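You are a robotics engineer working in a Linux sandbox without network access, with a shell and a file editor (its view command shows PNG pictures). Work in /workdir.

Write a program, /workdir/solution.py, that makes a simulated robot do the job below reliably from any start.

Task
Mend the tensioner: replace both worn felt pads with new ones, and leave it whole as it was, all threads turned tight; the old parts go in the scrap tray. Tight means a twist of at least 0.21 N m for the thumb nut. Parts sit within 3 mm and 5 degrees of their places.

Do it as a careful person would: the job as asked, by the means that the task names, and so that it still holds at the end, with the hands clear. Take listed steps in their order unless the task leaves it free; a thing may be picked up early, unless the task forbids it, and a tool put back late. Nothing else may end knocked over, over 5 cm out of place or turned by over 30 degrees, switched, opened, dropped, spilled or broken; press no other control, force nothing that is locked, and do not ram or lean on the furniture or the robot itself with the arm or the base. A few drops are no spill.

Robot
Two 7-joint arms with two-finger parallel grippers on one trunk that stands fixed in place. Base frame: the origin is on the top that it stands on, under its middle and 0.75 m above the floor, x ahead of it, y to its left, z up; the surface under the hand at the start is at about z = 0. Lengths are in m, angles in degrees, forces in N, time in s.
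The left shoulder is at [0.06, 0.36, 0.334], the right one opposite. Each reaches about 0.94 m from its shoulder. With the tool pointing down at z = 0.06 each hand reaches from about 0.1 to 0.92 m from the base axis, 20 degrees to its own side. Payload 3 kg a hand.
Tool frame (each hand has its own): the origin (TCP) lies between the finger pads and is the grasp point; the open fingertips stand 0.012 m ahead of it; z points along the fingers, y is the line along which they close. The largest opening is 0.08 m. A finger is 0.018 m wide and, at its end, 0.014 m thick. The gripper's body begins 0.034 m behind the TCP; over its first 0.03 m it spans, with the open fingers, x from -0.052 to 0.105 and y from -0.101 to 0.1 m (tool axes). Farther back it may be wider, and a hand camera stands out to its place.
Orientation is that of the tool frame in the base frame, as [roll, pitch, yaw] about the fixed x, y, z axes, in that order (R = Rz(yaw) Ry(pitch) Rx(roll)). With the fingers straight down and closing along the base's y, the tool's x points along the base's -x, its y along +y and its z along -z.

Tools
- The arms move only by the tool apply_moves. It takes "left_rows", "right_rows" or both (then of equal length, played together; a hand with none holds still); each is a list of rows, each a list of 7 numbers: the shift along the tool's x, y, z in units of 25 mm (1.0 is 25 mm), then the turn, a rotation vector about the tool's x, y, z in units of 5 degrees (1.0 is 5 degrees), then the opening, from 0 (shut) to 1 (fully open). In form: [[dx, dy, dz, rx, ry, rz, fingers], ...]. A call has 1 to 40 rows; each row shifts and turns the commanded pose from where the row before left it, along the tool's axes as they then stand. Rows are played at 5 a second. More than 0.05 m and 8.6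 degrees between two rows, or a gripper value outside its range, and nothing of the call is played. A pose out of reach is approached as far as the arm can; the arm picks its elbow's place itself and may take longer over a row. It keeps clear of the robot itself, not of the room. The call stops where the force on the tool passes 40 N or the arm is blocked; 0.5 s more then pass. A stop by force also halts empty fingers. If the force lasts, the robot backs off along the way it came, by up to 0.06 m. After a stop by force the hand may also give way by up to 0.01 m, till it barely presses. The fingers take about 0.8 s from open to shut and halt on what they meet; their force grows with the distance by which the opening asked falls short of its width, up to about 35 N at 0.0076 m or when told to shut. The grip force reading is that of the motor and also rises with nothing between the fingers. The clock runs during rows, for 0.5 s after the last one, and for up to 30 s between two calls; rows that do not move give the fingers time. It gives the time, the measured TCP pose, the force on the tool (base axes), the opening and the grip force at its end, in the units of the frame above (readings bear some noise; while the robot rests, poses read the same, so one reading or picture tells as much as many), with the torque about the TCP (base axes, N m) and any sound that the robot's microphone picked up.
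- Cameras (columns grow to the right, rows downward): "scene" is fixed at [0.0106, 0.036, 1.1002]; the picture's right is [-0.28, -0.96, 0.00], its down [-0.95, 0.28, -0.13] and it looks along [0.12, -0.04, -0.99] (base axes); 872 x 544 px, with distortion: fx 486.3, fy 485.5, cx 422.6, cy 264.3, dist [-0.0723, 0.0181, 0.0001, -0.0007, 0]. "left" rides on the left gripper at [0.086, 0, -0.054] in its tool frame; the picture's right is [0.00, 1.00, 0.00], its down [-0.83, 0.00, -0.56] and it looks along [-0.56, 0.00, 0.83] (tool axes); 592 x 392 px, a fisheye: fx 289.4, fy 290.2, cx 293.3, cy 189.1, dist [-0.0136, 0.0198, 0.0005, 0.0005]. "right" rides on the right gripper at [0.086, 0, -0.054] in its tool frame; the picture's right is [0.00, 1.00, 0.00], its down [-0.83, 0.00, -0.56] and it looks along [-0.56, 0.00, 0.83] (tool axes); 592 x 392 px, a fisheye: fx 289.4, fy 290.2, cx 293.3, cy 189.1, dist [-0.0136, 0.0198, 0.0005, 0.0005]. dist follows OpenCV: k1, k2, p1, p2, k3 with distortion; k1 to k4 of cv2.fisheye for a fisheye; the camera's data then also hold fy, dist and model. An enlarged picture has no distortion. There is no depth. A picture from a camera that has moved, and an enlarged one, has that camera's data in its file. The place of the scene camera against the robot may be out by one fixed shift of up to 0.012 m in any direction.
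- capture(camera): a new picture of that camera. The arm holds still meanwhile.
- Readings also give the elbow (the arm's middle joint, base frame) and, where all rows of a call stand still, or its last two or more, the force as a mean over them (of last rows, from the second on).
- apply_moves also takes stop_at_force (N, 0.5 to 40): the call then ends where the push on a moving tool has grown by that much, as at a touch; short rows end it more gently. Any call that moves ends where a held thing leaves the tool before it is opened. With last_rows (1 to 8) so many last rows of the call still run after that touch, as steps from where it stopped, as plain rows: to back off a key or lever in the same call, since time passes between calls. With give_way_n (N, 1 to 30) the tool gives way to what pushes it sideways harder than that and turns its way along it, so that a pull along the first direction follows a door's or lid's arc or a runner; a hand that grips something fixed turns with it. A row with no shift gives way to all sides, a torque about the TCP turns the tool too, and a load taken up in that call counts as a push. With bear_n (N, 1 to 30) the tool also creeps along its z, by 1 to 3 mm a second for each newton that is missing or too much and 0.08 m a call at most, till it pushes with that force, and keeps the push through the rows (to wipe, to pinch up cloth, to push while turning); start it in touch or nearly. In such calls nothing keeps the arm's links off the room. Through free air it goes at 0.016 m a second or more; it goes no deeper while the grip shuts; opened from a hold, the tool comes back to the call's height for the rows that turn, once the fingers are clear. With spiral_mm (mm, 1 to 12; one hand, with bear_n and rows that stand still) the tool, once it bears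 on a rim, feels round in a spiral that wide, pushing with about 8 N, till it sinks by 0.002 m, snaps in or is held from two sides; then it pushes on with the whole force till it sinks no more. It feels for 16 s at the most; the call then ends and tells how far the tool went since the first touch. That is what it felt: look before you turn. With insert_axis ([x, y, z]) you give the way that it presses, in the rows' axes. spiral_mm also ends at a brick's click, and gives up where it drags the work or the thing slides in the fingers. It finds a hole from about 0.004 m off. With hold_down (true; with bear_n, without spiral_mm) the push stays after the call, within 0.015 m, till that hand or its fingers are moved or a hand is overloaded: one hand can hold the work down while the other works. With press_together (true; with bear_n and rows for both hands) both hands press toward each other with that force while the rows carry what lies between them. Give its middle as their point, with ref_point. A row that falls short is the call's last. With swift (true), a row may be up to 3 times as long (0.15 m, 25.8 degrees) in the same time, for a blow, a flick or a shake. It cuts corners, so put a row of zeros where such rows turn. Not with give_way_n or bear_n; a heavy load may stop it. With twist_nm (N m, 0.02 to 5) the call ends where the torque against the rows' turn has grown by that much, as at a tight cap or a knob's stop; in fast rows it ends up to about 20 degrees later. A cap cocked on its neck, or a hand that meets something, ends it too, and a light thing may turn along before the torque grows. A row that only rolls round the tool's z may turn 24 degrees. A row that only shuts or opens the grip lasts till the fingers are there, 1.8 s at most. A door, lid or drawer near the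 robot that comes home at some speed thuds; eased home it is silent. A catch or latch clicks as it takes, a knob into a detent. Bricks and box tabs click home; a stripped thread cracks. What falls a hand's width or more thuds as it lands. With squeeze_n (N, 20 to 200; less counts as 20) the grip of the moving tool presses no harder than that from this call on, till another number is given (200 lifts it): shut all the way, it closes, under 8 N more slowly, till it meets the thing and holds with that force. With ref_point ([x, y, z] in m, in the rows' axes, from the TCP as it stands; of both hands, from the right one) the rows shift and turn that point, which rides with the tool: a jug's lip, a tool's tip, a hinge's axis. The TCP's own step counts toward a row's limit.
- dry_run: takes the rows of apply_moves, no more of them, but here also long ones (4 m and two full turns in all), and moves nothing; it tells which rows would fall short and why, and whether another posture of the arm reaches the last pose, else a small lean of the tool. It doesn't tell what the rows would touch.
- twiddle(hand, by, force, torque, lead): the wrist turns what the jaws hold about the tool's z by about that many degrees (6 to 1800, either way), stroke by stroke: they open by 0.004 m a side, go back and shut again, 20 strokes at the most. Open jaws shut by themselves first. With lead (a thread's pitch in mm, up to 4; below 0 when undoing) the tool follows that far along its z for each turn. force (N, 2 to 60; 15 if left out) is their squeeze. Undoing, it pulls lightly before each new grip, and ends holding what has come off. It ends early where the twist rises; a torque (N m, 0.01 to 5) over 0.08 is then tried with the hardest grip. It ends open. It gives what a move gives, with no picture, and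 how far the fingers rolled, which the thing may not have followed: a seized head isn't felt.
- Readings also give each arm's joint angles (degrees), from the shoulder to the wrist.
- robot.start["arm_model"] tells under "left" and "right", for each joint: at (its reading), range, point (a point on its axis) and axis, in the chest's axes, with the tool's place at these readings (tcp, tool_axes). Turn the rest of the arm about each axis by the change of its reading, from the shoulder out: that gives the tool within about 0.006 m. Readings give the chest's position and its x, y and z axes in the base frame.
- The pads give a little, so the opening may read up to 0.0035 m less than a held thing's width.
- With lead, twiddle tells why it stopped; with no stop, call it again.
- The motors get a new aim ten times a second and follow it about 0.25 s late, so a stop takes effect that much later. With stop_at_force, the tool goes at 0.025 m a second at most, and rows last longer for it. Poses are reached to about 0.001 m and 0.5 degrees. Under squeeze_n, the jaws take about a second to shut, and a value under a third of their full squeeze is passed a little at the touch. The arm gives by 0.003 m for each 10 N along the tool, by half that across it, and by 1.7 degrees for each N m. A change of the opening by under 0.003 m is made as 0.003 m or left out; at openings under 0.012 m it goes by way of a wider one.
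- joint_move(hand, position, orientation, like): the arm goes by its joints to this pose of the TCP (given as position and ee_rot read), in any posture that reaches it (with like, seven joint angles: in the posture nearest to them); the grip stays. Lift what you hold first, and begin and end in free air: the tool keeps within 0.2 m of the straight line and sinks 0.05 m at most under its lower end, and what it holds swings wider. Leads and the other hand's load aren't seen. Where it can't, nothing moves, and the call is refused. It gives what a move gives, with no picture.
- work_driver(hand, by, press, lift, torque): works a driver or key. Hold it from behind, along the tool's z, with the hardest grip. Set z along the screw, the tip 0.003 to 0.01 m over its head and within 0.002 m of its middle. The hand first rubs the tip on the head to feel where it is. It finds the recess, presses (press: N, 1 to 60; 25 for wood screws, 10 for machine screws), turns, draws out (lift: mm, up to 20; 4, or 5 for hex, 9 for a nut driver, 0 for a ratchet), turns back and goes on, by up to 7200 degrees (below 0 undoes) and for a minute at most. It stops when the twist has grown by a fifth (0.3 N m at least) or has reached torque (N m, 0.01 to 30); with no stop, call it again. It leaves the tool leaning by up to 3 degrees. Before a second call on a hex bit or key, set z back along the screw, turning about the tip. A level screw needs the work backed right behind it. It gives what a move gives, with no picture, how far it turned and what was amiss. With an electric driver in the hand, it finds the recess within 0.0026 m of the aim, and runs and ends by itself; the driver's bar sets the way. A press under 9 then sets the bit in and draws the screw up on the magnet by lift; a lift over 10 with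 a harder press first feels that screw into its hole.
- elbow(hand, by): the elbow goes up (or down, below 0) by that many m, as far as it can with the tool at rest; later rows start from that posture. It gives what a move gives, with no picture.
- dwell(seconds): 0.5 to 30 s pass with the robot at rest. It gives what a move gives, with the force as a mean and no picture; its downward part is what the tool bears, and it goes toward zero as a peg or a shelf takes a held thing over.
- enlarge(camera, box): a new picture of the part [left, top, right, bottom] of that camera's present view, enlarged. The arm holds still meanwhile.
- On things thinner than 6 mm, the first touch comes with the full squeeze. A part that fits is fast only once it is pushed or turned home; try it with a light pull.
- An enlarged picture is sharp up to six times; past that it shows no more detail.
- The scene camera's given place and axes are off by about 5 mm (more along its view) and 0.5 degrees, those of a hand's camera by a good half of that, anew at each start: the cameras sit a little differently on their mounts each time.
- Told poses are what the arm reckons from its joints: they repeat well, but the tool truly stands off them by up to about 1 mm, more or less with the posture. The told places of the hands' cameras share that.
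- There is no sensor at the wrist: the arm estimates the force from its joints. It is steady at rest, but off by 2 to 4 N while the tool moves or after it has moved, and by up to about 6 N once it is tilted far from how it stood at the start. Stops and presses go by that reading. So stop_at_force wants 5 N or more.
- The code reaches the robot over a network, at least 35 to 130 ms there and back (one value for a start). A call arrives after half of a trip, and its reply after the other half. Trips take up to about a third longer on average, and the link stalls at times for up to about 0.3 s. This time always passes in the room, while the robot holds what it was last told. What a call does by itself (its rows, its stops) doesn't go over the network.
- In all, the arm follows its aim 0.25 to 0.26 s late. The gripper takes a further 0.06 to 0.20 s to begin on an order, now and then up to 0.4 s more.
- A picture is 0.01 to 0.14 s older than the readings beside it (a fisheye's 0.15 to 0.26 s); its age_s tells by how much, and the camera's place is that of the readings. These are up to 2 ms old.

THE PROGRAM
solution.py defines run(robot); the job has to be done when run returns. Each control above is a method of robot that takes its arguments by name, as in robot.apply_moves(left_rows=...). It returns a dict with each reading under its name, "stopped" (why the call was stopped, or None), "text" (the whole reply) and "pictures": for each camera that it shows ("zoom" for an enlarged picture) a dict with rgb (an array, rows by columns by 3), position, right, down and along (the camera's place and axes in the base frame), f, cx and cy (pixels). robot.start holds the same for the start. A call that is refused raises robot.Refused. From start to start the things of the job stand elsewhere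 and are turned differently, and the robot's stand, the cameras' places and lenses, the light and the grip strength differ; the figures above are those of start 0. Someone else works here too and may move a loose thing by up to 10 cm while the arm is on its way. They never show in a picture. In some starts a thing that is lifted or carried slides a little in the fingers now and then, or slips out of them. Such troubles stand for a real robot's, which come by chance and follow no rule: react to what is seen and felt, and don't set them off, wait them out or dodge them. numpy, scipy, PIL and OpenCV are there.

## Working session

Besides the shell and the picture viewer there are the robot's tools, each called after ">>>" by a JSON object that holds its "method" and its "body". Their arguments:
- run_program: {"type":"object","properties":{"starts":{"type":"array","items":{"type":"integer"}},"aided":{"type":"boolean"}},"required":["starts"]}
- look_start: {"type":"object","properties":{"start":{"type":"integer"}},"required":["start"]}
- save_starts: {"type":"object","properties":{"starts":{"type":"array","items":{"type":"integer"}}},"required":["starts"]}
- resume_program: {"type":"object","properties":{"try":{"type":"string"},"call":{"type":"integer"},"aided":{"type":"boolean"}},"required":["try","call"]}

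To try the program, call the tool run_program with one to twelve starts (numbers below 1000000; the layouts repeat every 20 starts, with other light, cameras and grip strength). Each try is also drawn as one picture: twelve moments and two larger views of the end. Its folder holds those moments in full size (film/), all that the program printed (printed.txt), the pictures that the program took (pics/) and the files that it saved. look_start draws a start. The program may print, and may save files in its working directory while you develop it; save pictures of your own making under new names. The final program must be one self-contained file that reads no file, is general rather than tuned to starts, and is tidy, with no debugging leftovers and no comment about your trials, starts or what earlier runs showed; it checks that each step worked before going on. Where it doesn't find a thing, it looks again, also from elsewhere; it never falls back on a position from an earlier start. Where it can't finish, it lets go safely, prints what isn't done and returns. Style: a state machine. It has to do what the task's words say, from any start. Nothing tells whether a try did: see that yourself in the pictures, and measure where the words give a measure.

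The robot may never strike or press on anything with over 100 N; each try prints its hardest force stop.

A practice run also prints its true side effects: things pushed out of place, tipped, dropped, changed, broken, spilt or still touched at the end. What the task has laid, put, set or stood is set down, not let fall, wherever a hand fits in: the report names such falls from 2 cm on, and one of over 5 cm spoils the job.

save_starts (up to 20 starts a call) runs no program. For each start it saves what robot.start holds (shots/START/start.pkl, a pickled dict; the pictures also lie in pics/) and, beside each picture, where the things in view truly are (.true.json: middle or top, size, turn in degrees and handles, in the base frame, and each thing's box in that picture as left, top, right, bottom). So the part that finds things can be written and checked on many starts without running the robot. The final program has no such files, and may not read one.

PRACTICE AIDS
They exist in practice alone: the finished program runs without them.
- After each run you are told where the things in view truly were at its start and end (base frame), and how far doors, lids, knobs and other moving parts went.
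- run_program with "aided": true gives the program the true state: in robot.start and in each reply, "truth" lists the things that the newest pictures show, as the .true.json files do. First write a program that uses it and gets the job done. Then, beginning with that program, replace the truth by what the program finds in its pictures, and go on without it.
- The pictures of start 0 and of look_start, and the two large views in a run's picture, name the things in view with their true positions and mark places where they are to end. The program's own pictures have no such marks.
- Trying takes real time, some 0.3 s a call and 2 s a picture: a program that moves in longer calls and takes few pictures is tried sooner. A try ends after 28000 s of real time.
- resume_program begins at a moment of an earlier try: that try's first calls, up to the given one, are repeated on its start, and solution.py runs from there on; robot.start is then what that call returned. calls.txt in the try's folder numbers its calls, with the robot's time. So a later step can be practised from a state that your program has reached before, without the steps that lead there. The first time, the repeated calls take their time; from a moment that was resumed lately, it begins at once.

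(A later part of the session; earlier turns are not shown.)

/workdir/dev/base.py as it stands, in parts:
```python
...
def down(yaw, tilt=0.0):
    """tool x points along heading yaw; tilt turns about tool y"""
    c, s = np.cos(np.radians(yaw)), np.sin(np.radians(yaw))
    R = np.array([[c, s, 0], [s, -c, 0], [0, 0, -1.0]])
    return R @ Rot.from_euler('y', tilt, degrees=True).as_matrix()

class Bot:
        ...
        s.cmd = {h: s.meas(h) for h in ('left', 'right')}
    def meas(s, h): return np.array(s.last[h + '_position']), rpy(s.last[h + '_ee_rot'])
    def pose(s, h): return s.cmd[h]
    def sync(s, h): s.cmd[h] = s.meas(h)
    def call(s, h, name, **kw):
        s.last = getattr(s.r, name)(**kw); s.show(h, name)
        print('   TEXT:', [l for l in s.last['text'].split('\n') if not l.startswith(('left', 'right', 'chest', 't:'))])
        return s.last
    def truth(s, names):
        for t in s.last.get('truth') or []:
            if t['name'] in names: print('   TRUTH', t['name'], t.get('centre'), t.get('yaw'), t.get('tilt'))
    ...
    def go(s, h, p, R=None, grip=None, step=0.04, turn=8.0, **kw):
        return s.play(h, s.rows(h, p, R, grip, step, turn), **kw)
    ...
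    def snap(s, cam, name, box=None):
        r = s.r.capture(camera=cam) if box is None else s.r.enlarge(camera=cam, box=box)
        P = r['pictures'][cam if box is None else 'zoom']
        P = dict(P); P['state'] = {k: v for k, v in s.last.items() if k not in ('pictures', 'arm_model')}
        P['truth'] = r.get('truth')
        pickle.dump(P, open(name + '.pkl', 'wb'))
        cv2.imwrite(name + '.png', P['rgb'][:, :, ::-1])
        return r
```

>>> {"method": "run_program", "body": {"starts": [0], "aided": true}}

```text
start 0: the program ran to its end; ended at 251 s after 34 calls; force stops 0; side effects: wt nut1 is still touched; picture: runs/004_start0/film.png
truly, at the start (base frame, m): felt pad middle [0.059, 0.227, 0.005], turned -160.0 degrees; felt pad middle [0.285, 0.264, 0.005], turned -146.0 degrees; pressure plate middle [0.287, 0.08, 0.052], turned -90.0 degrees; wire guard middle [0.287, 0.08, 0.06], turned -90.0 degrees; thumb nut middle [0.287, 0.112, 0.072], turned -90.0 degrees; thumb nut middle [0.287, 0.048, 0.072], turned -90.0 degrees; worn felt pad middle [0.287, 0.08, 0.033], turned -90.0 degrees; worn felt pad middle [0.287, 0.08, 0.043], turned -90.0 degrees; scrap tray top [0.307, -0.21, 0.004], turned -90.0 degrees; leaflet middle [0.542, 0.116, 0.133], turned -90.0 degrees; stock carton middle [0.647, -0.44, 0.05], turned -87.0 degrees
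truly, at the end (base frame, m): felt pad middle [0.059, 0.227, 0.005], turned -160.0 degrees; felt pad middle [0.285, 0.264, 0.005], turned -146.0 degrees; pressure plate middle [0.287, 0.08, 0.052], turned -90.0 degrees; wire guard middle [0.287, 0.08, 0.06], turned -90.0 degrees; thumb nut middle [0.287, 0.112, 0.072], turned -90.0 degrees; thumb nut middle [0.287, 0.048, 0.084], turned -91.0 degrees; worn felt pad middle [0.287, 0.08, 0.033], turned -90.0 degrees; worn felt pad middle [0.287, 0.08, 0.043], turned -90.0 degrees; scrap tray top [0.307, -0.21, 0.004], turned -90.0 degrees; leaflet middle [0.542, 0.116, 0.133], turned -90.0 degrees; scrap tray middle [0.307, -0.21, 0.014], turned -90.0 degrees
27.7, 52.7, 140.2, -46.9, 30.7, -176.0] stop None
   TEXT: ['fingers rolled: -360.0', 'strokes: 3']
   TRUTH thumb nut [0.287, 0.112, 0.072] -90.0 0
   TRUTH thumb nut [0.287, 0.048, 0.073] -90.0 0
twiddle r t 80.6 [0.2871, 0.0487, 0.0838] [179.6, -0.1, 90.2] err [0.1 0.7 2.8] [   0.6    0.2 -179.8] F [-0.7, 0.5, 0.3] M [0.05, -0.04, 0.06] op 0.0454 0.0 q [-1.1, 29.6, 55.8, 139.8, -50.3, 32.5, -173.9] stop None
   TEXT: ['fingers rolled: -360.0', 'strokes: 3']
   TRUTH thumb nut [0.287, 0.112, 0.072] -90.0 0
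   TRUTH thumb nut [0.287, 0.048, 0.074] -90.0 0
twiddle r t 115.0 [0.2872, 0.0479, 0.0852] [179.9, -0.1, 90.4] err [ 0.2 -0.1  4.2] [   0.2    0.2 -179.6] F [-0.8, -0.1, -0.4] M [0.01, 0.01, 0.05] op 0.0454 0.1 q [-3.5, 31.0, 58.1, 139.8, -51.9, 33.7, -173.3] stop None
   TEXT: ['fingers rolled: -360.0', 'strokes: 3']
   TRUTH thumb nut [0.287, 0.112, 0.072] -90.0 0
   TRUTH thumb nut [0.287, 0.048, 0.076] -90.0 0
twiddle r t 149.4 [0.2871, 0.048, 0.0864] [180.0, 0.0, 90.5] err [0.1 0.  5.4] [   0.     0.  -179.5] F [-2.1, 1.3, -0.8] M [-0.04, -0.11, 0.08] op 0.0454 0.1 q [-4.8, 32.0, 59.4, 139.5, -52.8, 34.9, -172.9] stop None
   TEXT: ['fingers rolled: -360.0', 'strokes: 3']
   TRUTH thumb nut [0.287, 0.112, 0.072] -90.0 0
   TRUTH thumb nut [0.287, 0.048, 0.077] -90.0 0
twiddle r t 183.5 [0.2873, 0.0481, 0.0878] [179.8, 0.0, 90.6] err [0.3 0.1 6.8] [   0.3    0.  -179.4] F [-0.5, 0.8, -0.2] M [-0.09, 0.04, 0.06] op 0.0454 0.1 q [-5.4, 32.3, 60.2, 139.5, -53.6, 35.4, -172.4] stop None
   TEXT: ['fingers rolled: -360.0', 'strokes: 3']
   TRUTH thumb nut [0.287, 0.112, 0.072] -90.0 0
   TRUTH thumb nut [0.287, 0.048, 0.078] -90.0 0
twiddle r t 218.0 [0.2872, 0.0486, 0.0891] [-180.0, 0.1, 90.7] err [0.2 0.6 8.1] [   0.    -0.2 -179.3] F [0.4, 0.7, -0.5] M [-0.04, 0.03, 0.13] op 0.0454 0.0 q [-6.2, 32.8, 61.1, 139.3, -53.6, 36.2, -172.6] stop None
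   TEXT: ['fingers rolled: -360.0', 'strokes: 3']
   TRUTH thumb nut [0.287, 0.112, 0.072] -90.0 0
   TRUTH thumb nut [0.287, 0.048, 0.079] -91.0 0
twiddle r t 251.2 [0.2877, 0.0486, 0.0949] [-180.0, 0.2, 90.4] err [ 0.7  0.6 13.9] [   0.    -0.3 -179.6] F [-1.7, 0.8, -1.8] M [-0.12, -0.18, 0.12] op 0.0293 26.5 q [-7.4, 32.4, 62.5, 139.5, -52.7, 36.8, -172.9] stop it has come off its thread and is still held
   TEXT: ['fingers rolled: -360.0', 'strokes: 3', 'stopped: it has come off its thread and is still held']
   TRUTH thumb nut [0.287, 0.112, 0.072] -90.0 0
   TRUTH thumb nut [0.287, 0.048, 0.084] -91.0 0
```

```bash
cd /workdir; cat $(ls -d runs/* | tail -1)/printed.txt
```

```text
 r t 2.4 [0.2994, -0.1004, 0.3395] [-180.0, 0.3, -180.0] err [-0.6 -0.4 -0.5] [-0.  -0.3 -0. ] F [-0.9, 0.6, -0.1] M [0.07, -0.1, 0.02] op 0.08 0.1 q [27.8, -37.4, 17.8, 151.1, 11.6, 65.2, 37.2] stop None
 r t 5.3 [0.2869, 0.0798, 0.1997] [-180.0, -0.3, -89.9] err [-0.1 -0.2 -0.3] [-0.3 -0.   0.1] F [-2.0, 0.4, 0.9] M [-0.04, -0.24, 0.1] op 0.08 0.0 q [41.1, 2.7, 21.6, 137.1, -1.6, 40.7, -26.2] stop None
 r t 6.5 [0.2869, 0.08, 0.1094] [179.9, -0.2, -90.1] err [-0.1  0.  -0.6] [-0.2  0.1 -0.1] F [-1.9, 0.4, 1.5] M [0.02, -0.21, 0.05] op 0.08 0.0 q [42.3, 15.2, 19.2, 138.2, -10.7, 28.1, -19.5] stop None
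 r t 7.6 [0.287, 0.0798, 0.1096] [179.9, -0.2, -90.1] err [-0.  -0.2 -0.4] [-0.2  0.1 -0.1] F [-1.8, 0.3, 1.3] M [0.02, -0.2, 0.04] op 0.08 0.2 q [42.3, 15.2, 19.2, 138.2, -10.6, 28.0, -19.6] stop None
dwell r t 10.1 [0.287, 0.0798, 0.1096] [179.9, -0.2, -90.1] err [-0.  -0.2 -0.4] [-0.2  0.1 -0.1] F [-1.8, 0.3, 1.3] M [0.02, -0.2, 0.05] op 0.08 0.0 q [42.3, 15.2, 19.2, 138.2, -10.6, 28.0, -19.6] stop None
   TEXT: []
 r t 10.9 [0.287, 0.0798, 0.1096] [179.9, -0.2, -90.1] err [-0.3 -0.2 -0.4] [-0.2  0.1 -0.1] F [-1.8, 0.3, 1.3] M [0.02, -0.21, 0.04] op 0.08 0.1 q [42.3, 15.2, 19.2, 138.2, -10.6, 28.0, -19.6] stop None
 r t 11.6 [0.2881, 0.0794, 0.1095] [179.9, -0.2, -90.2] err [ 0.5 -0.6 -0.5] [-0.2  0.1 -0.2] F [-1.9, 0.3, 0.4] M [-0.01, -0.18, 0.04] op 0.08 0.1 q [42.2, 15.2, 19.1, 138.2, -10.6, 28.0, -19.7] stop None
 r t 12.4 [0.288, 0.0794, 0.1095] [179.9, -0.2, -90.2] err [ 0.  -0.6 -0.5] [-0.2  0.1 -0.2] F [-1.9, 0.3, 0.4] M [-0.01, -0.18, 0.04] op 0.08 0.1 q [42.2, 15.2, 19.1, 138.2, -10.6, 28.0, -19.7] stop None
 r t 13.1 [0.2891, 0.079, 0.1095] [179.9, -0.2, -90.1] err [ 0.1 -1.  -0.5] [-0.2  0.1 -0.1] F [-2.1, 0.2, 0.7] M [-0.01, -0.21, 0.0] op 0.08 0.1 q [42.1, 15.2, 19.1, 138.1, -10.6, 28.0, -19.8] stop None
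 r t 13.9 [0.2879, 0.0792, 0.1094] [179.9, -0.2, -90.2] err [-0.1 -0.8 -0.6] [-0.2  0.1 -0.2] F [-1.4, 1.0, 0.1] M [-0.07, -0.15, 0.01] op 0.08 0.0 q [42.2, 15.2, 19.1, 138.2, -10.6, 28.0, -19.7] stop None
 r t 14.6 [0.287, 0.0798, 0.1094] [179.9, -0.2, -90.2] err [ 0.  -0.2 -0.6] [-0.2  0.1 -0.2] F [-1.3, 0.4, -0.2] M [0.04, -0.16, 0.04] op 0.08 0.0 q [42.3, 15.2, 19.2, 138.2, -10.6, 28.0, -19.6] stop None
 r t 15.4 [0.2871, 0.0798, 0.1094] [179.9, -0.2, -90.2] err [ 0.1 -0.7 -0.6] [-0.2  0.1 -0.2] F [-1.3, 0.4, -0.2] M [0.03, -0.17, 0.03] op 0.08 0.1 q [42.3, 15.2, 19.2, 138.2, -10.6, 28.0, -19.6] stop None
 r t 16.1 [0.2871, 0.0807, 0.1092] [179.9, -0.2, -90.2] err [ 0.1 -0.3 -0.8] [-0.2  0.1 -0.2] F [-1.6, 0.0, -0.5] M [0.0, -0.24, 0.02] op 0.08 0.1 q [42.4, 15.3, 19.2, 138.0, -10.7, 28.1, -19.5] stop None
 r t 16.9 [0.2874, 0.0817, 0.1094] [179.9, -0.2, -90.2] err [ 0.4 -0.3 -0.6] [-0.2  0.1 -0.2] F [-2.1, -0.1, -0.5] M [-0.03, -0.27, 0.03] op 0.08 0.1 q [42.4, 15.5, 19.1, 137.8, -10.7, 28.1, -19.5] stop None
 r t 17.6 [0.287, 0.0795, 0.1094] [179.9, -0.2, -90.2] err [ 0.  -0.5 -0.6] [-0.2  0.1 -0.2] F [-1.8, 0.8, -0.2] M [-0.09, -0.17, -0.03] op 0.08 0.0 q [42.3, 15.2, 19.2, 138.2, -10.6, 27.9, -19.6] stop None
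 r t 19.0 [0.2868, 0.0479, 0.1093] [180.0, 0.1, -90.1] err [-0.2 -0.1 -0.7] [ 0.1 -0.  -0.1] F [-0.7, 2.1, -0.2] M [-0.17, 0.12, 0.07] op 0.0439 0.1 q [40.0, 11.6, 19.6, 143.8, -9.0, 25.4, -22.5] stop None
 r t 20.7 [0.2869, 0.0472, 0.0803] [180.0, 0.0, -90.1] err [-0.1 -0.8 -0.7] [ 0.   0.  -0.1] F [-1.3, 1.2, -0.6] M [-0.02, -0.06, 0.18] op 0.0439 0.0 q [41.4, 16.4, 17.3, 143.3, -13.2, 21.5, -19.6] stop None
twiddle r t 46.2 [0.2872, 0.0479, 0.0819] [179.8, 0.1, 90.0] err [ 0.2 -0.1  0.9] [   0.3   -0.2 -180. ] F [-2.0, 1.1, -0.9] M [-0.09, -0.13, 0.06] op 0.0454 0.0 q [2.1, 27.7, 52.7, 140.2, -46.9, 30.7, -176.0] stop None
   TEXT: ['fingers rolled: -360.0', 'strokes: 3']
   TRUTH thumb nut [0.287, 0.112, 0.072] -90.0 0
   TRUTH thumb nut [0.287, 0.048, 0.073] -90.0 0
twiddle r t 80.6 [0.2871, 0.0487, 0.0838] [179.6, -0.1, 90.2] err [0.1 0.7 2.8] [   0.6    0.2 -179.8] F [-0.7, 0.5, 0.3] M [0.05, -0.04, 0.06] op 0.0454 0.0 q [-1.1, 29.6, 55.8, 139.8, -50.3, 32.5, -173.9] stop None
   TEXT: ['fingers rolled: -360.0', 'strokes: 3']
   TRUTH thumb nut [0.287, 0.112, 0.072] -90.0 0
   TRUTH thumb nut [0.287, 0.048, 0.074] -90.0 0
twiddle r t 115.0 [0.2872, 0.0479, 0.0852] [179.9, -0.1, 90.4] err [ 0.2 -0.1  4.2] [   0.2    0.2 -179.6] F [-0.8, -0.1, -0.4] M [0.01, 0.01, 0.05] op 0.0454 0.1 q [-3.5, 31.0, 58.1, 139.8, -51.9, 33.7, -173.3] stop None
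   TEXT: ['fingers rolled: -360.0', 'strokes: 3']
   TRUTH thumb nut [0.287, 0.112, 0.072] -90.0 0
   TRUTH thumb nut [0.287, 0.048, 0.076] -90.0 0
twiddle r t 149.4 [0.2871, 0.048, 0.0864] [180.0, 0.0, 90.5] err [0.1 0.  5.4] [   0.     0.  -179.5] F [-2.1, 1.3, -0.8] M [-0.04, -0.11, 0.08] op 0.0454 0.1 q [-4.8, 32.0, 59.4, 139.5, -52.8, 34.9, -172.9] stop None
   TEXT: ['fingers rolled: -360.0', 'strokes: 3']
   TRUTH thumb nut [0.287, 0.112, 0.072] -90.0 0
   TRUTH thumb nut [0.287, 0.048, 0.077] -90.0 0
twiddle r t 183.5 [0.2873, 0.0481, 0.0878] [179.8, 0.0, 90.6] err [0.3 0.1 6.8] [   0.3    0.  -179.4] F [-0.5, 0.8, -0.2] M [-0.09, 0.04, 0.06] op 0.0454 0.1 q [-5.4, 32.3, 60.2, 139.5, -53.6, 35.4, -172.4] stop None
   TEXT: ['fingers rolled: -360.0', 'strokes: 3']
   TRUTH thumb nut [0.287, 0.112, 0.072] -90.0 0
   TRUTH thumb nut [0.287, 0.048, 0.078] -90.0 0
twiddle r t 218.0 [0.2872, 0.0486, 0.0891] [-180.0, 0.1, 90.7] err [0.2 0.6 8.1] [   0.    -0.2 -179.3] F [0.4, 0.7, -0.5] M [-0.04, 0.03, 0.13] op 0.0454 0.0 q [-6.2, 32.8, 61.1, 139.3, -53.6, 36.2, -172.6] stop None
   TEXT: ['fingers rolled: -360.0', 'strokes: 3']
   TRUTH thumb nut [0.287, 0.112, 0.072] -90.0 0
   TRUTH thumb nut [0.287, 0.048, 0.079] -91.0 0
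twiddle r t 251.2 [0.2877, 0.0486, 0.0949] [-180.0, 0.2, 90.4] err [ 0.7  0.6 13.9] [   0.    -0.3 -179.6] F [-1.7, 0.8, -1.8] M [-0.12, -0.18, 0.12] op 0.0293 26.5 q [-7.4, 32.4, 62.5, 139.5, -52.7, 36.8, -172.9] stop it has come off its thread and is still held
   TEXT: ['fingers rolled: -360.0', 'strokes: 3', 'stopped: it has come off its thread and is still held']
   TRUTH thumb nut [0.287, 0.112, 0.072] -90.0 0
   TRUTH thumb nut [0.287, 0.048, 0.084] -91.0 0
```

```bash
cd /workdir; cat > dev/mont.py <<'EOF'
import sys,cv2,numpy as np,glob,os
# usage: mont.py out cols cell files...
out,cols,cell=sys.argv[1],int(sys.argv[2]),int(sys.argv[3]); fs=sys.argv[4:]
ims=[]
for f in fs:
    im=cv2.imread(f); s=cell/im.shape[1]
    im=cv2.resize(im,(cell,int(im.shape[0]*s)),interpolation=cv2.INTER_AREA if s<1 else cv2.INTER_CUBIC)
    cv2.putText(im,os.path.basename(f)[:-4],(4,14),0,0.45,(255,0,255),1)
    ims.append(im)
rows=[]
for i in range(0,len(ims),cols):
    r=ims[i:i+cols]; H=max(x.shape[0] for x in r)
    o=np.zeros((H,cell*cols,3),np.uint8)
    for j,x in enumerate(r): o[:x.shape[0],j*cell:(j+1)*cell]=x
    rows.append(o)
cv2.imwrite(out,np.vstack(rows))
EOF
cd runs/004_start0; python3 ../../dev/mont.py ../../pics/a.png 4 400 a0.png a1.png a1f.png a2_0.png a2_3.png a2_5.png a2_6.png film/11*
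```

```text
(no output)
```

View /workdir/pics/a.png

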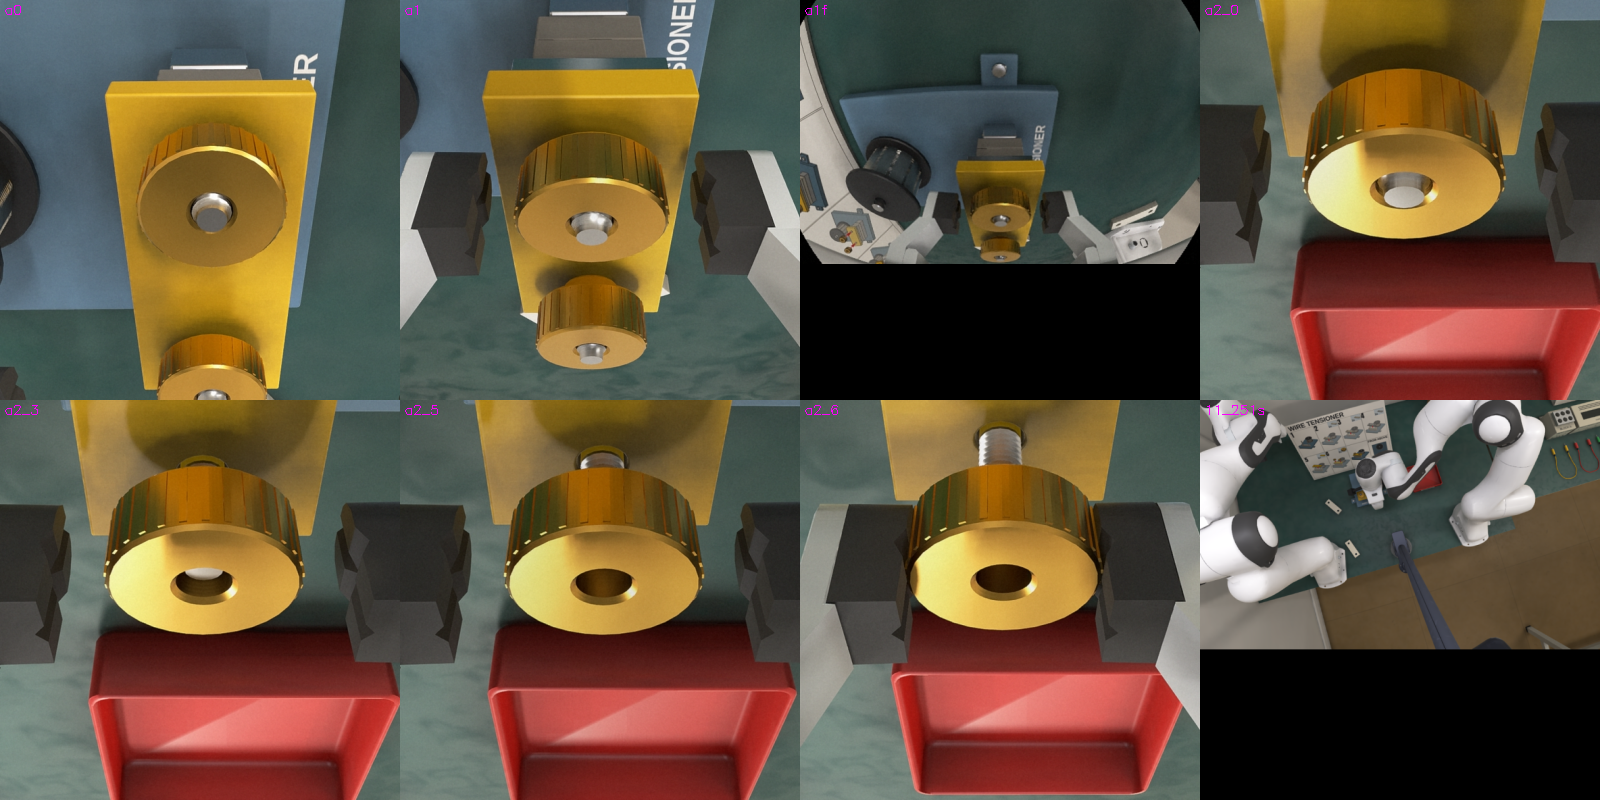

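```bash
cd /workdir; cat > dev/e3.py <<'EOF'
def dry(b, h, wps, tag):
    keep = dict(b.cmd); rows = []
    for p, R in wps:
        rows += b.rows(h, p, R, step=0.06, turn=25); b.cmd[h] = (np.array(p, float), R)
    b.cmd = keep
    r = b.r.dry_run(**{h + '_rows': rows})
    print('DRY', tag, len(rows), {k: v for k, v in r.items() if k not in ('truth', 'pictures', 'text')})
def run(robot):
    b = Bot(robot)
    p, R = b.pose('left')
    b.go('left', p + [0, 0, 0.15])
    b.go('left', [0.50, 0.40, 0.55])
    h = 'right'
    p, R = b.pose(h)
    b.go(h, [p[0], p[1], 0.42])
    b.go(h, [0.33, -0.15, 0.40])
    b.snap(h, 'o0')
    b.go(h, [0.28, -0.15, 0.33], down(-90))
    b.snap(h, 'o1')
    b.go(h, [0.25, 0.05, 0.28], down(-90, -15))
    b.snap(h, 'o2')
    b.go(h, [0.25, 0.10, 0.2], down(-90))
    b.snap(h, 'o3'); b.snap('scene', 's3')
    for (x, y, yaw) in [(0.059, 0.227, -160), (0.059, 0.227, -90), (0.059, 0.227, -110), (0.059, 0.227, -130), (0.04, 0.22, -160), (0.188, 0.248, -31), (0.163, 0.22, -170), (0.163, 0.22, 10), (0.193, 0.261, -90), (0.17, 0.25, -160), (0.17, 0.25, 20), (0.152, 0.062, -168), (0.152, 0.062, 12), (0.152, 0.034, -11), (0.12, 0.102, -76), (0.157, -0.023, -39), (0.175, -0.013, 21), (0.18, 0.035, -72), (0.383, 0.369, -66), (0.40, 0.39, -66), (0.093, 0.159, -30), (0.225, 0.305, -21)]:
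        dry(b, h, [([x, y, 0.15], down(yaw)), ([x, y, 0.0135], down(yaw))], (x, y, yaw))
    b.go(h, [0.15, 0.17, 0.15], down(-90))
    b.snap(h, 'o4')
    b.go(h, [0.059, 0.227, 0.12], down(-90), grip=0.0)
    b.snap(h, 'o5'); b.snap('scene', 's5')
    b.go(h, [0.059, 0.227, 0.035])
    b.go(h, [0.059, 0.227, 0.015], step=0.002, stop_at_force=6)
    b.snap(h, 'o6')
    p, R = b.pose(h)
    b.go(h, p + [0.08, -0.07, -0.001], step=0.01)
    r = b.snap(h, 'o7'); b.last['truth'] = r['truth']; b.truth(['felt pad'])
    p, R = b.pose(h)
    b.go(h, p, down(-45))
    r = b.snap(h, 'o8'); b.last['truth'] = r['truth']; b.truth(['felt pad'])
    b.go(h, p + [0, 0, 0.1])
EOF
cat dev/base.py dev/e3.py > solution.py
```

```text
(no output)
```

>>> {"method": "run_program", "body": {"starts": [0], "aided": true}}

```text
start 0: the program ran to its end; ended at 26 s after 47 calls; force stops 1, the hardest at 49 N; side effects: none; picture: runs/005_start0/film.png
truly, at the start (base frame, m): felt pad middle [0.059, 0.227, 0.005], turned -160.0 degrees; felt pad middle [0.285, 0.264, 0.005], turned -146.0 degrees; pressure plate middle [0.287, 0.08, 0.052], turned -90.0 degrees; wire guard middle [0.287, 0.08, 0.06], turned -90.0 degrees; thumb nut middle [0.287, 0.112, 0.072], turned -90.0 degrees; thumb nut middle [0.287, 0.048, 0.072], turned -90.0 degrees; worn felt pad middle [0.287, 0.08, 0.033], turned -90.0 degrees; worn felt pad middle [0.287, 0.08, 0.043], turned -90.0 degrees; scrap tray top [0.307, -0.21, 0.004], turned -90.0 degrees; leaflet middle [0.542, 0.116, 0.133], turned -90.0 degrees; stock carton middle [0.647, -0.44, 0.05], turned -87.0 degrees
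truly, at the end (base frame, m): felt pad middle [0.059, 0.227, 0.005], turned -160.0 degrees; felt pad middle [0.285, 0.264, 0.005], turned -146.0 degrees; pressure plate middle [0.287, 0.08, 0.052], turned -90.0 degrees; wire guard middle [0.287, 0.08, 0.06], turned -90.0 degrees; thumb nut middle [0.287, 0.112, 0.072], turned -90.0 degrees; thumb nut middle [0.287, 0.048, 0.072], turned -90.0 degrees; worn felt pad middle [0.287, 0.08, 0.033], turned -90.0 degrees; worn felt pad middle [0.287, 0.08, 0.043], turned -90.0 degrees; leaflet middle [0.542, 0.116, 0.133], turned -90.0 degrees
reach': ''}
DRY (0.18, 0.035, -72) 5 {'stopped': None, 'every row is in reach': ''}
DRY (0.383, 0.369, -66) 9 {'stopped': None, 'every row is in reach': ''}
DRY (0.4, 0.39, -66) 9 {'stopped': None, 'right hand would fall short': 'row 6, 7, 8, 9 (row 6: the arm is stretched; short by 0.017 m and 1.0 degrees; no clear posture reaches the last pose from here)'}
DRY (0.093, 0.159, -30) 6 {'stopped': None, 'every row is in reach': ''}
DRY (0.225, 0.305, -21) 7 {'stopped': None, 'every row is in reach': ''}
 r t 14.5 [0.15, 0.1698, 0.1498] [180.0, -0.1, -89.8] err [ 0.  -0.2 -0.2] [-0.1 -0.   0.2] F [-1.0, 0.2, -0.2] M [0.09, -0.07, 0.12] op 0.08 0.1 q [64.7, 14.9, 15.5, 129.8, -6.7, 36.2, -5.1] stop None
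 r t 15.8 [0.1274, 0.1841, 0.1421] [179.9, -0.2, -89.8] err [ 68.4 -42.9  22.1] [-0.2  0.1  0.2] F [-1.3, 0.6, -0.3] M [-0.05, -0.18, 0.06] op 0.0 27.4 q [66.7, 17.4, 16.0, 127.5, -7.9, 36.2, -1.7] stop None
 r t 17.1 [0.1278, 0.1844, 0.058] [179.9, -0.2, -89.8] err [ 68.8 -42.6  23. ] [-0.2  0.1  0.2] F [-2.3, -0.3, -0.2] M [0.11, -0.29, 0.11] op 0.0 27.0 q [70.6, 28.4, 11.2, 126.3, -11.9, 26.5, 1.0] stop None
 r t 19.8 [0.1277, 0.1839, 0.0379] [179.9, -0.2, -89.8] err [ 68.7 -43.1  22.9] [-0.2  0.1  0.2] F [-1.0, 0.3, 0.3] M [0.01, 0.03, 0.2] op 0.0 27.3 q [71.3, 31.1, 10.3, 125.6, -12.9, 24.4, 1.7] stop None
   TEXT: ['stops so far: 1, the hardest at 49 N', 'stopped in row 11 (right hand): the force on the tool passed its limit at 49 N (the readings are from after the stop); the commanded pose is now the measured one']
 r t 22.6 [0.1821, 0.132, 0.0377] [-178.5, -1.0, -85.3] err [0. 0. 0.] [0. 0. 0.] F [-2.1, 1.6, 0.2] M [-0.06, -0.19, -0.03] op 0.0 0.0 q [65.5, 27.0, 8.9, 133.6, -16.5, 20.9, -5.7] stop stopped in row 11 (right hand): the force on the tool passed its limit at 49 N (the readings are from after the stop); the commanded pose is now the measured one
   TRUTH felt pad [0.059, 0.227, 0.005] -160.0 0
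   TRUTH felt pad [0.285, 0.264, 0.005] -146.0 0
 r t 24.4 [0.1821, 0.1312, 0.0368] [-179.9, 0.6, -45.5] err [ 0.  -0.8 -0.9] [ 0.5  0.4 -0.5] F [-2.6, 0.4, 0.6] M [-0.02, -0.12, 0.23] op 0.0 0.1 q [53.6, 28.4, 18.9, 133.7, -24.3, 20.5, -41.3] stop None
   TRUTH felt pad [0.059, 0.227, 0.005] -160.0 0
   TRUTH felt pad [0.285, 0.264, 0.005] -146.0 0
 r t 25.6 [0.1822, 0.1307, 0.1377] [-179.9, 0.7, -45.7] err [ 0.1 -1.3  0. ] [ 0.6  0.4 -0.7] F [-1.9, 0.7, -1.1] M [-0.12, -0.06, -0.04] op 0.0 0.0 q [45.1, 13.4, 29.8, 136.5, -11.6, 31.9, -50.3] stop None
```

```bash
cd /workdir; d=$(ls -d runs/* | tail -1); cut -c1-420 $d/printed.txt; cd $d; python3 ../../dev/mont.py ../../pics/a.png 3 592 o0.png o1.png o2.png o3.png s3.png o4.png o5.png s5.png o7.png
```

```text
 l t 1.4 [0.5382, 0.4015, 0.4252] [-180.0, 0.1, -180.0] err [-0.3  0.3  0.4] [ 0.  -0.1 -0. ] F [1.4, 1.3, -0.3] M [-0.22, 0.13, -0.06] op 0.08 0.0 q [-3.8, -14.6, -1.0, 120.9, -0.3, 73.6, -4.8] stop None
 l t 2.7 [0.4996, 0.3999, 0.5498] [-180.0, 0.1, -180.0] err [-0.4 -0.1 -0.2] [ 0.  -0.1 -0. ] F [1.7, 0.9, 0.0] M [-0.31, 0.07, 0.07] op 0.08 0.0 q [-3.8, -19.5, -1.1, 107.3, -0.4, 92.1, -4.8] stop None
 r t 3.7 [0.6337, -0.1605, 0.4196] [180.0, 0.1, -180.0] err [-0.4 -0.1 -0.4] [ 0.  -0.1  0. ] F [-1.1, -0.5, -0.9] M [0.13, 0.05, -0.08] op 0.08 0.1 q [14.3, 8.2, 5.2, 95.2, -0.8, 76.6, 19.6] stop None
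 r t 5.8 [0.3298, -0.1503, 0.3985] [-180.0, 0.3, 180.0] err [-0.2 -0.3 -1.5] [-0.  -0.3 -0. ] F [1.0, 0.3, -0.4] M [0.23, 0.05, 0.11] op 0.08 0.0 q [22.3, -40.9, 12.6, 145.3, 8.4, 74.8, 29.7] stop None
 r t 8.8 [0.2804, -0.1499, 0.3295] [-179.9, -0.1, -89.8] err [ 0.4  0.1 -0.5] [-0.1 -0.1  0.2] F [-1.7, 0.9, 1.3] M [0.06, -0.21, 0.18] op 0.08 0.0 q [46.8, -45.8, -2.9, 159.2, -2.4, 66.6, -44.5] stop None
 r t 10.6 [0.2499, 0.05, 0.2799] [-179.8, 14.8, -90.0] err [-0.1  0.  -0.1] [-0.2 -0.2 -0.1] F [-0.9, -0.9, 0.5] M [0.16, -0.15, 0.08] op 0.08 0.1 q [58.8, -18.1, 5.4, 150.5, 14.0, 34.9, -36.4] stop None
 r t 12.0 [0.2503, 0.1004, 0.1997] [179.9, -0.3, -89.8] err [ 0.3  0.4 -0.3] [-0.3  0.1  0.2] F [-0.6, 0.1, -0.1] M [0.11, -0.04, 0.06] op 0.08 0.0 q [56.7, 3.0, 10.8, 136.5, -0.9, 40.8, -22.1] stop None
DRY (0.059, 0.227, -160) 7 {'stopped': None, 'right hand would fall short': 'row 3, 4, 5, 6, 7 (row 3: the arm would meet the other arm; short by 0.034 m and 10.0 degrees; no clear posture reaches the last pose from here)'}
DRY (0.059, 0.227, -90) 7 {'stopped': None, 'right hand would fall short': 'row 3, 4, 5, 6, 7 (row 3: the arm would meet the other arm; short by 0.022 m and 0.0 degrees; no clear posture reaches the last pose from here; it does with the tool turned by [30.0, 0.0, 0.0] degrees about the base axes)'}
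DRY (0.059, 0.227, -110) 7 {'stopped': None, 'right hand would fall short': 'row 3, 4, 5, 6, 7 (row 3: the arm would meet the other arm; short by 0.022 m and 2.0 degrees; no clear posture reaches the last pose from here; it does with the tool turned by [27.0, 13.0, 0.0] degrees about the base axes)'}
DRY (0.059, 0.227, -130) 7 {'stopped': None, 'right hand would fall short': 'row 3, 4, 5, 6, 7 (row 3: the arm would meet the other arm; short by 0.022 m and 4.0 degrees; no clear posture reaches the last pose from here)'}
DRY (0.04, 0.22, -160) 8 {'stopped': None, 'right hand would fall short': 'row 4, 5, 6, 7, 8 (row 4: the arm would meet the other arm; short by 0.042 m and 12.0 degrees; no clear posture reaches the last pose from here)'}
DRY (0.188, 0.248, -31) 6 {'stopped': None, 'every row is in reach': ''}
DRY (0.163, 0.22, -170) 7 {'stopped': None, 'right hand would fall short': "row 5, 6, 7 (row 5: the arm would meet the robot's body; short by 0.014 m and 0.0 degrees; no clear posture reaches the last pose from here; it does with the tool turned by [17.0, 25.0, 0.0] degrees about the base axes)"}
DRY (0.163, 0.22, 10) 7 {'stopped': None, 'right hand would fall short': "row 5, 6, 7 (row 5: the arm would meet the robot's body; short by 0.016 m and 0.0 degrees; no clear posture reaches the last pose from here; it does with the tool turned by [30.0, 5.0, 0.0] degrees about the base axes)"}
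DRY (0.193, 0.261, -90) 6 {'stopped': None, 'right hand would fall short': "row 4, 5, 6 (row 4: the arm would meet the robot's body; short by 0.016 m and 0.0 degrees; no clear posture reaches the last pose from here; it does with the tool turned by [0.0, 30.0, 0.0] degrees about the base axes)"}
DRY (0.17, 0.25, -160) 6 {'stopped': None, 'right hand would fall short': 'row 3, 4, 5, 6 (row 3: the arm would meet the other arm; short by 0.01 m and 4.0 degrees; no clear posture reaches the last pose from here)'}
DRY (0.17, 0.25, 20) 8 {'stopped': None, 'right hand would fall short': 'row 5, 6, 7, 8 (row 5: the arm would meet the other arm; short by 0.01 m and 6.0 degrees; no clear posture reaches the last pose from here)'}
DRY (0.152, 0.062, -168) 7 {'stopped': None, 'every row is in reach': ''}
DRY (0.152, 0.062, 12) 8 {'stopped': None, 'every row is in reach': ''}
DRY (0.152, 0.034, -11) 7 {'stopped': None, 'every row is in reach': ''}
DRY (0.12, 0.102, -76) 6 {'stopped': None, 'every row is in reach': ''}
DRY (0.157, -0.023, -39) 6 {'stopped': None, 'every row is in reach': ''}
DRY (0.175, -0.013, 21) 8 {'stopped': None, 'every row is in reach': ''}
DRY (0.18, 0.035, -72) 5 {'stopped': None, 'every row is in reach': ''}
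DRY (0.383, 0.369, -66) 9 {'stopped': None, 'every row is in reach': ''}
DRY (0.4, 0.39, -66) 9 {'stopped': None, 'right hand would fall short': 'row 6, 7, 8, 9 (row 6: the arm is stretched; short by 0.017 m and 1.0 degrees; no clear posture reaches the last pose from here)'}
DRY (0.093, 0.159, -30) 6 {'stopped': None, 'every row is in reach': ''}
DRY (0.225, 0.305, -21) 7 {'stopped': None, 'every row is in reach': ''}
 r t 14.5 [0.15, 0.1698, 0.1498] [180.0, -0.1, -89.8] err [ 0.  -0.2 -0.2] [-0.1 -0.   0.2] F [-1.0, 0.2, -0.2] M [0.09, -0.07, 0.12] op 0.08 0.1 q [64.7, 14.9, 15.5, 129.8, -6.7, 36.2, -5.1] stop None
 r t 15.8 [0.1274, 0.1841, 0.1421] [179.9, -0.2, -89.8] err [ 68.4 -42.9  22.1] [-0.2  0.1  0.2] F [-1.3, 0.6, -0.3] M [-0.05, -0.18, 0.06] op 0.0 27.4 q [66.7, 17.4, 16.0, 127.5, -7.9, 36.2, -1.7] stop None
 r t 17.1 [0.1278, 0.1844, 0.058] [179.9, -0.2, -89.8] err [ 68.8 -42.6  23. ] [-0.2  0.1  0.2] F [-2.3, -0.3, -0.2] M [0.11, -0.29, 0.11] op 0.0 27.0 q [70.6, 28.4, 11.2, 126.3, -11.9, 26.5, 1.0] stop None
 r t 19.8 [0.1277, 0.1839, 0.0379] [179.9, -0.2, -89.8] err [ 68.7 -43.1  22.9] [-0.2  0.1  0.2] F [-1.0, 0.3, 0.3] M [0.01, 0.03, 0.2] op 0.0 27.3 q [71.3, 31.1, 10.3, 125.6, -12.9, 24.4, 1.7] stop None
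   TEXT: ['stops so far: 1, the hardest at 49 N', 'stopped in row 11 (right hand): the force on the tool passed its limit at 49 N (the readings are from after the stop); the commanded pose is now the measured one']
 r t 22.6 [0.1821, 0.132, 0.0377] [-178.5, -1.0, -85.3] err [0. 0. 0.] [0. 0. 0.] F [-2.1, 1.6, 0.2] M [-0.06, -0.19, -0.03] op 0.0 0.0 q [65.5, 27.0, 8.9, 133.6, -16.5, 20.9, -5.7] stop stopped in row 11 (right hand): the force on the tool passed its limit at 49 N (the readings are from after the stop); the commanded pose is now the measured one
   TRUTH felt pad [0.059, 0.227, 0.005] -160.0 0
   TRUTH felt pad [0.285, 0.264, 0.005] -146.0 0
 r t 24.4 [0.1821, 0.1312, 0.0368] [-179.9, 0.6, -45.5] err [ 0.  -0.8 -0.9] [ 0.5  0.4 -0.5] F [-2.6, 0.4, 0.6] M [-0.02, -0.12, 0.23] op 0.0 0.1 q [53.6, 28.4, 18.9, 133.7, -24.3, 20.5, -41.3] stop None
   TRUTH felt pad [0.059, 0.227, 0.005] -160.0 0
   TRUTH felt pad [0.285, 0.264, 0.005] -146.0 0
 r t 25.6 [0.1822, 0.1307, 0.1377] [-179.9, 0.7, -45.7] err [ 0.1 -1.3  0. ] [ 0.6  0.4 -0.7] F [-1.9, 0.7, -1.1] M [-0.12, -0.06, -0.04] op 0.0 0.0 q [45.1, 13.4, 29.8, 136.5, -11.6, 31.9, -50.3] stop None
```

View /workdir/pics/a.png

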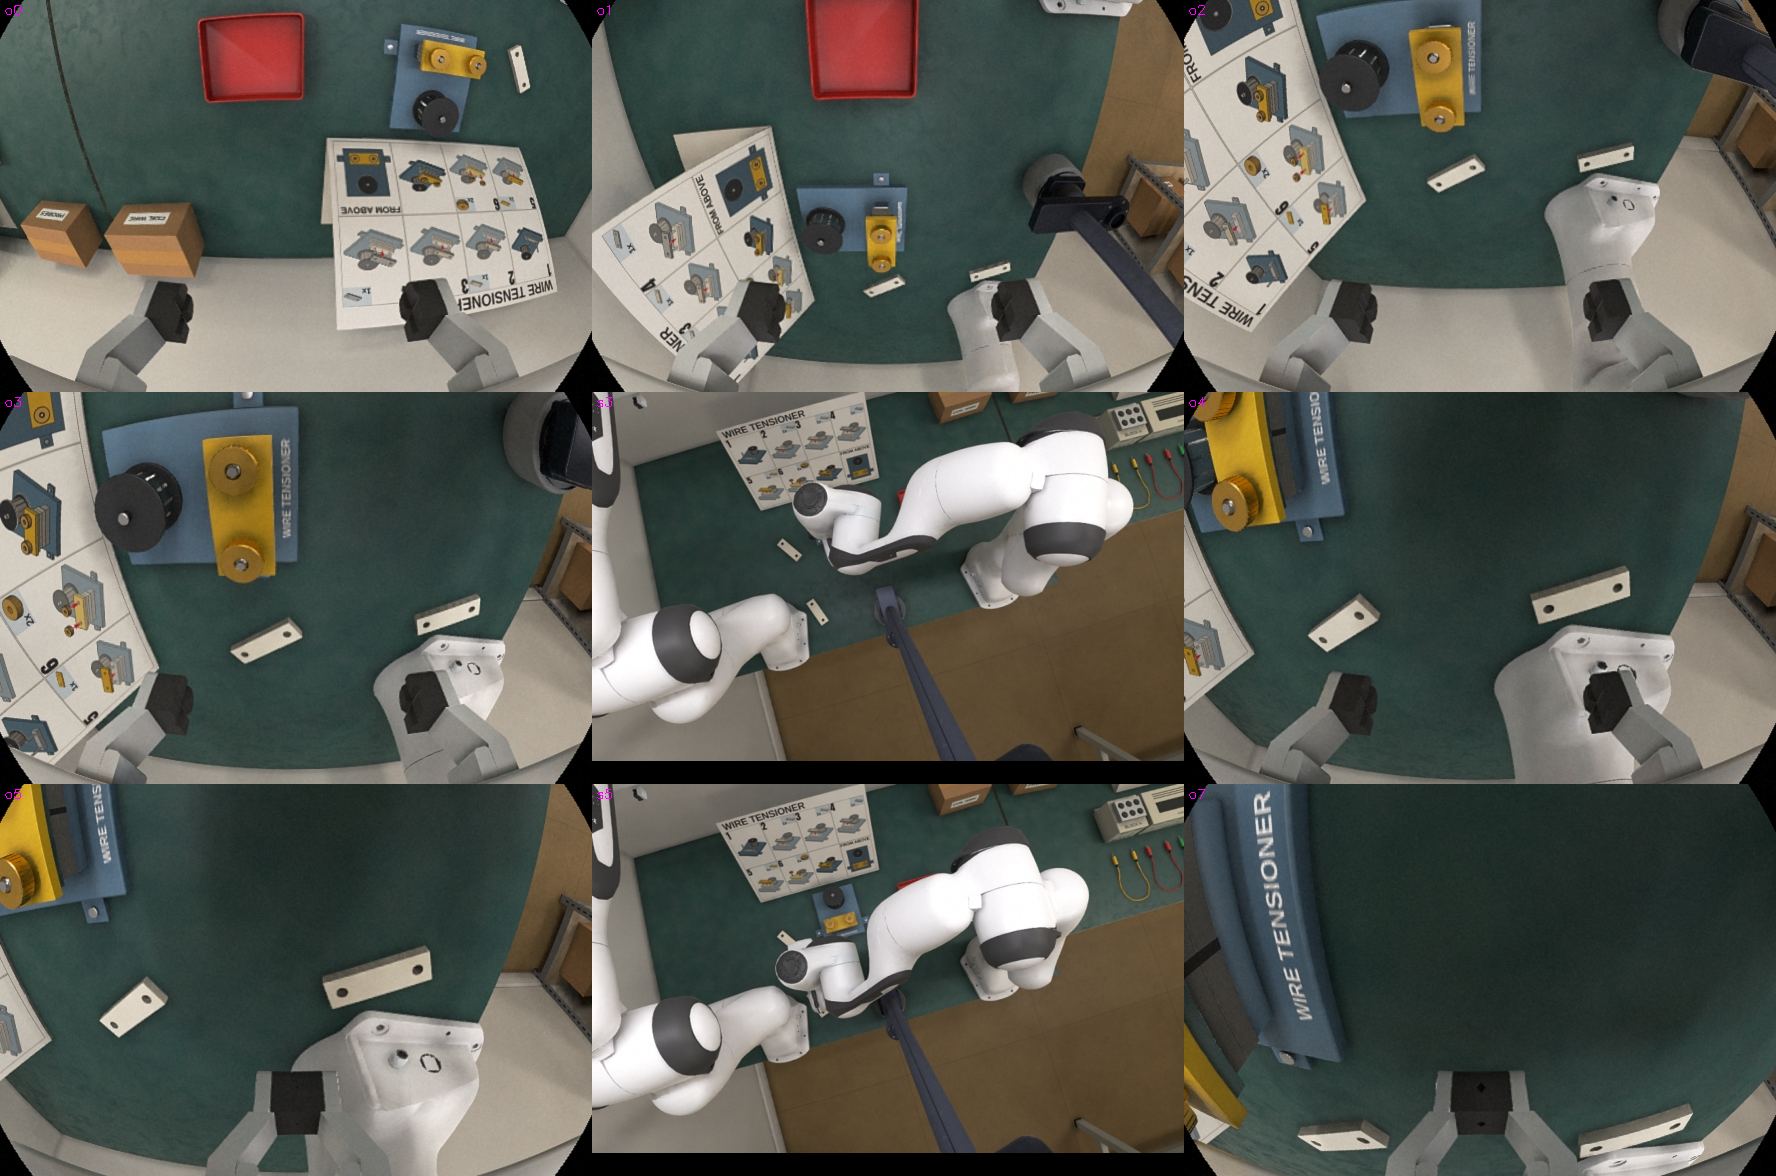

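```bash
cd /workdir; cat >> dev/base.py <<'EOF'

def fk(model, q, chest):
    R = np.eye(3); t = np.zeros(3); pts = []
    for a, p, d in zip(model['axis'], model['point'], np.radians(np.array(q) - model['at'])):
        a = np.array(a) / np.linalg.norm(a); p = np.array(p)
        pts.append(R @ p + t + chest)
        Ri = Rot.from_rotvec(a * d).as_matrix()
        t = t + R @ (p - Ri @ p); R = R @ Ri
    return R @ np.array(model['tcp']) + t + chest, R @ np.array(model['tool_axes']).T, np.array(pts)
def dry(b, h, wps, tag):
    keep = dict(b.cmd); rows = []
    for p, R in wps:
        rows += b.rows(h, p, R, step=0.06, turn=25); b.cmd[h] = (np.array(p, float), R)
    b.cmd = keep
    r = b.r.dry_run(**{h + '_rows': rows})
    msg = r.get(h + ' hand would fall short')
    print('DRY', tag, 'ok' if msg is None else msg[msg.index('('):][:200])
    return msg is None
def park_left(b, q):
    m = b.r.start['arm_model']['left']
    p, R, _ = fk(m, q, np.array(b.r.start['chest position']))
    b.call('left', 'joint_move', hand='left', position=p.tolist(), orientation=Rot.from_matrix(R).as_euler('xyz', degrees=True).tolist(), like=q)
    b.sync('left')
EOF
python3 - <<'EOF'
import sys; sys.path.insert(0,'dev')
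from base import *
s=pickle.load(open('shots/0/start.pkl','rb'))
np.set_printoptions(precision=3,suppress=True)
for q in ([55,-8,-55,70,0,115,0],[55,-10,-55,80,0,105,0],[80,-10,-80,80,0,105,0],[20,-10,-20,80,0,105,0]):
    p,R,pts=fk(s['arm_model']['left'],q,np.array(s['chest position']))
    print(q,p,Rot.from_matrix(R).as_euler('xyz',degrees=True),pts[[2,3,4]].tolist())
# orthoview
def project(P,X):
    d=X-P['position']; x=d@P['right']; y=d@P['down']; z=d@P['along']
    if P.get('model')=='fisheye':
        r=np.hypot(x,y)+1e-12; th=np.arctan2(r,z); k=P['dist']; t2=th*th
        s=th*(1+t2*(k[0]+t2*(k[1]+t2*(k[2]+t2*k[3]))))/r
        return np.stack([P['f']*x*s+P['cx'],P['fy']*y*s+P['cy']],-1)
    x=x/z;y=y/z
    if P.get('model')=='radial':
        k=P['dist']; r2=x*x+y*y; s=1+k[0]*r2+k[1]*r2*r2
        x,y=x*s+2*k[2]*x*y+k[3]*(r2+2*x*x),y*s+k[2]*(r2+2*y*y)+2*k[3]*x*y
    return np.stack([P['f']*x+P['cx'],P.get('fy',P['f'])*y+P['cy']],-1)
outs=[]
for st in (1,4):
    P=pickle.load(open(f'shots/{st}/start.pkl','rb'))['pictures']['scene']
    xs=np.arange(0.9,-0.3,-0.0015); ys=np.arange(0.85,-0.65,-0.0015)
    X=np.stack(list(np.meshgrid(xs,ys,indexing='ij'))+[np.zeros((len(xs),len(ys)))],-1)
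    uv=project(P,X).astype(np.float32)
    o=cv2.remap(P['rgb'],uv[...,0],uv[...,1],cv2.INTER_LINEAR)[:,:,::-1].copy()
    for x in np.arange(-0.2,0.9,0.1):
        r=int((0.9-x)/0.0015); cv2.line(o,(0,r),(2000,r),(0,255,255),1); cv2.putText(o,'%.1f'%x,(0,r),0,0.5,(0,0,255))
    for y in np.arange(-0.6,0.85,0.1):
        c=int((0.85-y)/0.0015); cv2.line(o,(c,0),(c,2000),(0,255,255),1); cv2.putText(o,'%.1f'%y,(c,12),0,0.5,(0,0,255))
    outs.append(o)
cv2.imwrite('pics/a.png',np.hstack(outs))
EOF
```

```text
[55, -8, -55, 70, 0, 115, 0] [0.518 0.398 0.681] [-173.448   -0.391  179.695] [[0.0347333904940752, 0.39590453473155207, 0.6468423619819463], [0.11696192986049062, 0.39636763283680015, 0.6534205725145144], [0.4318566229749664, 0.4217098485462566, 0.8868328137343687]]
[55, -10, -55, 80, 0, 105, 0] [0.548 0.399 0.632] [-171.816    0.765  179.701] [[0.028484795400355978, 0.404829238364377, 0.6451166535053026], [0.11056531793984564, 0.40550374500117026, 0.6533235323542469], [0.4578655442267957, 0.4291535459615478, 0.8352724530313638]]
[80, -10, -80, 80, 0, 105, 0] [0.568 0.404 0.596] [-170.132   -3.202  179.297] [[0.0504254412801759, 0.41393861958156475, 0.6451166535053026], [0.1328803430929522, 0.4142379919339291, 0.647590424561818], [0.49211111388194706, 0.44049063864550797, 0.8042627637253783]]
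[20, -10, -20, 80, 0, 105, 0] [0.528 0.377 0.664] [-176.58     4.4    179.987] [[0.008413903297009695, 0.3786274987093889, 0.6451166535053026], [0.08979935386431476, 0.3791165734630196, 0.658577308832667], [0.4246251091034232, 0.3896853493674189, 0.8636679829366917]]
```

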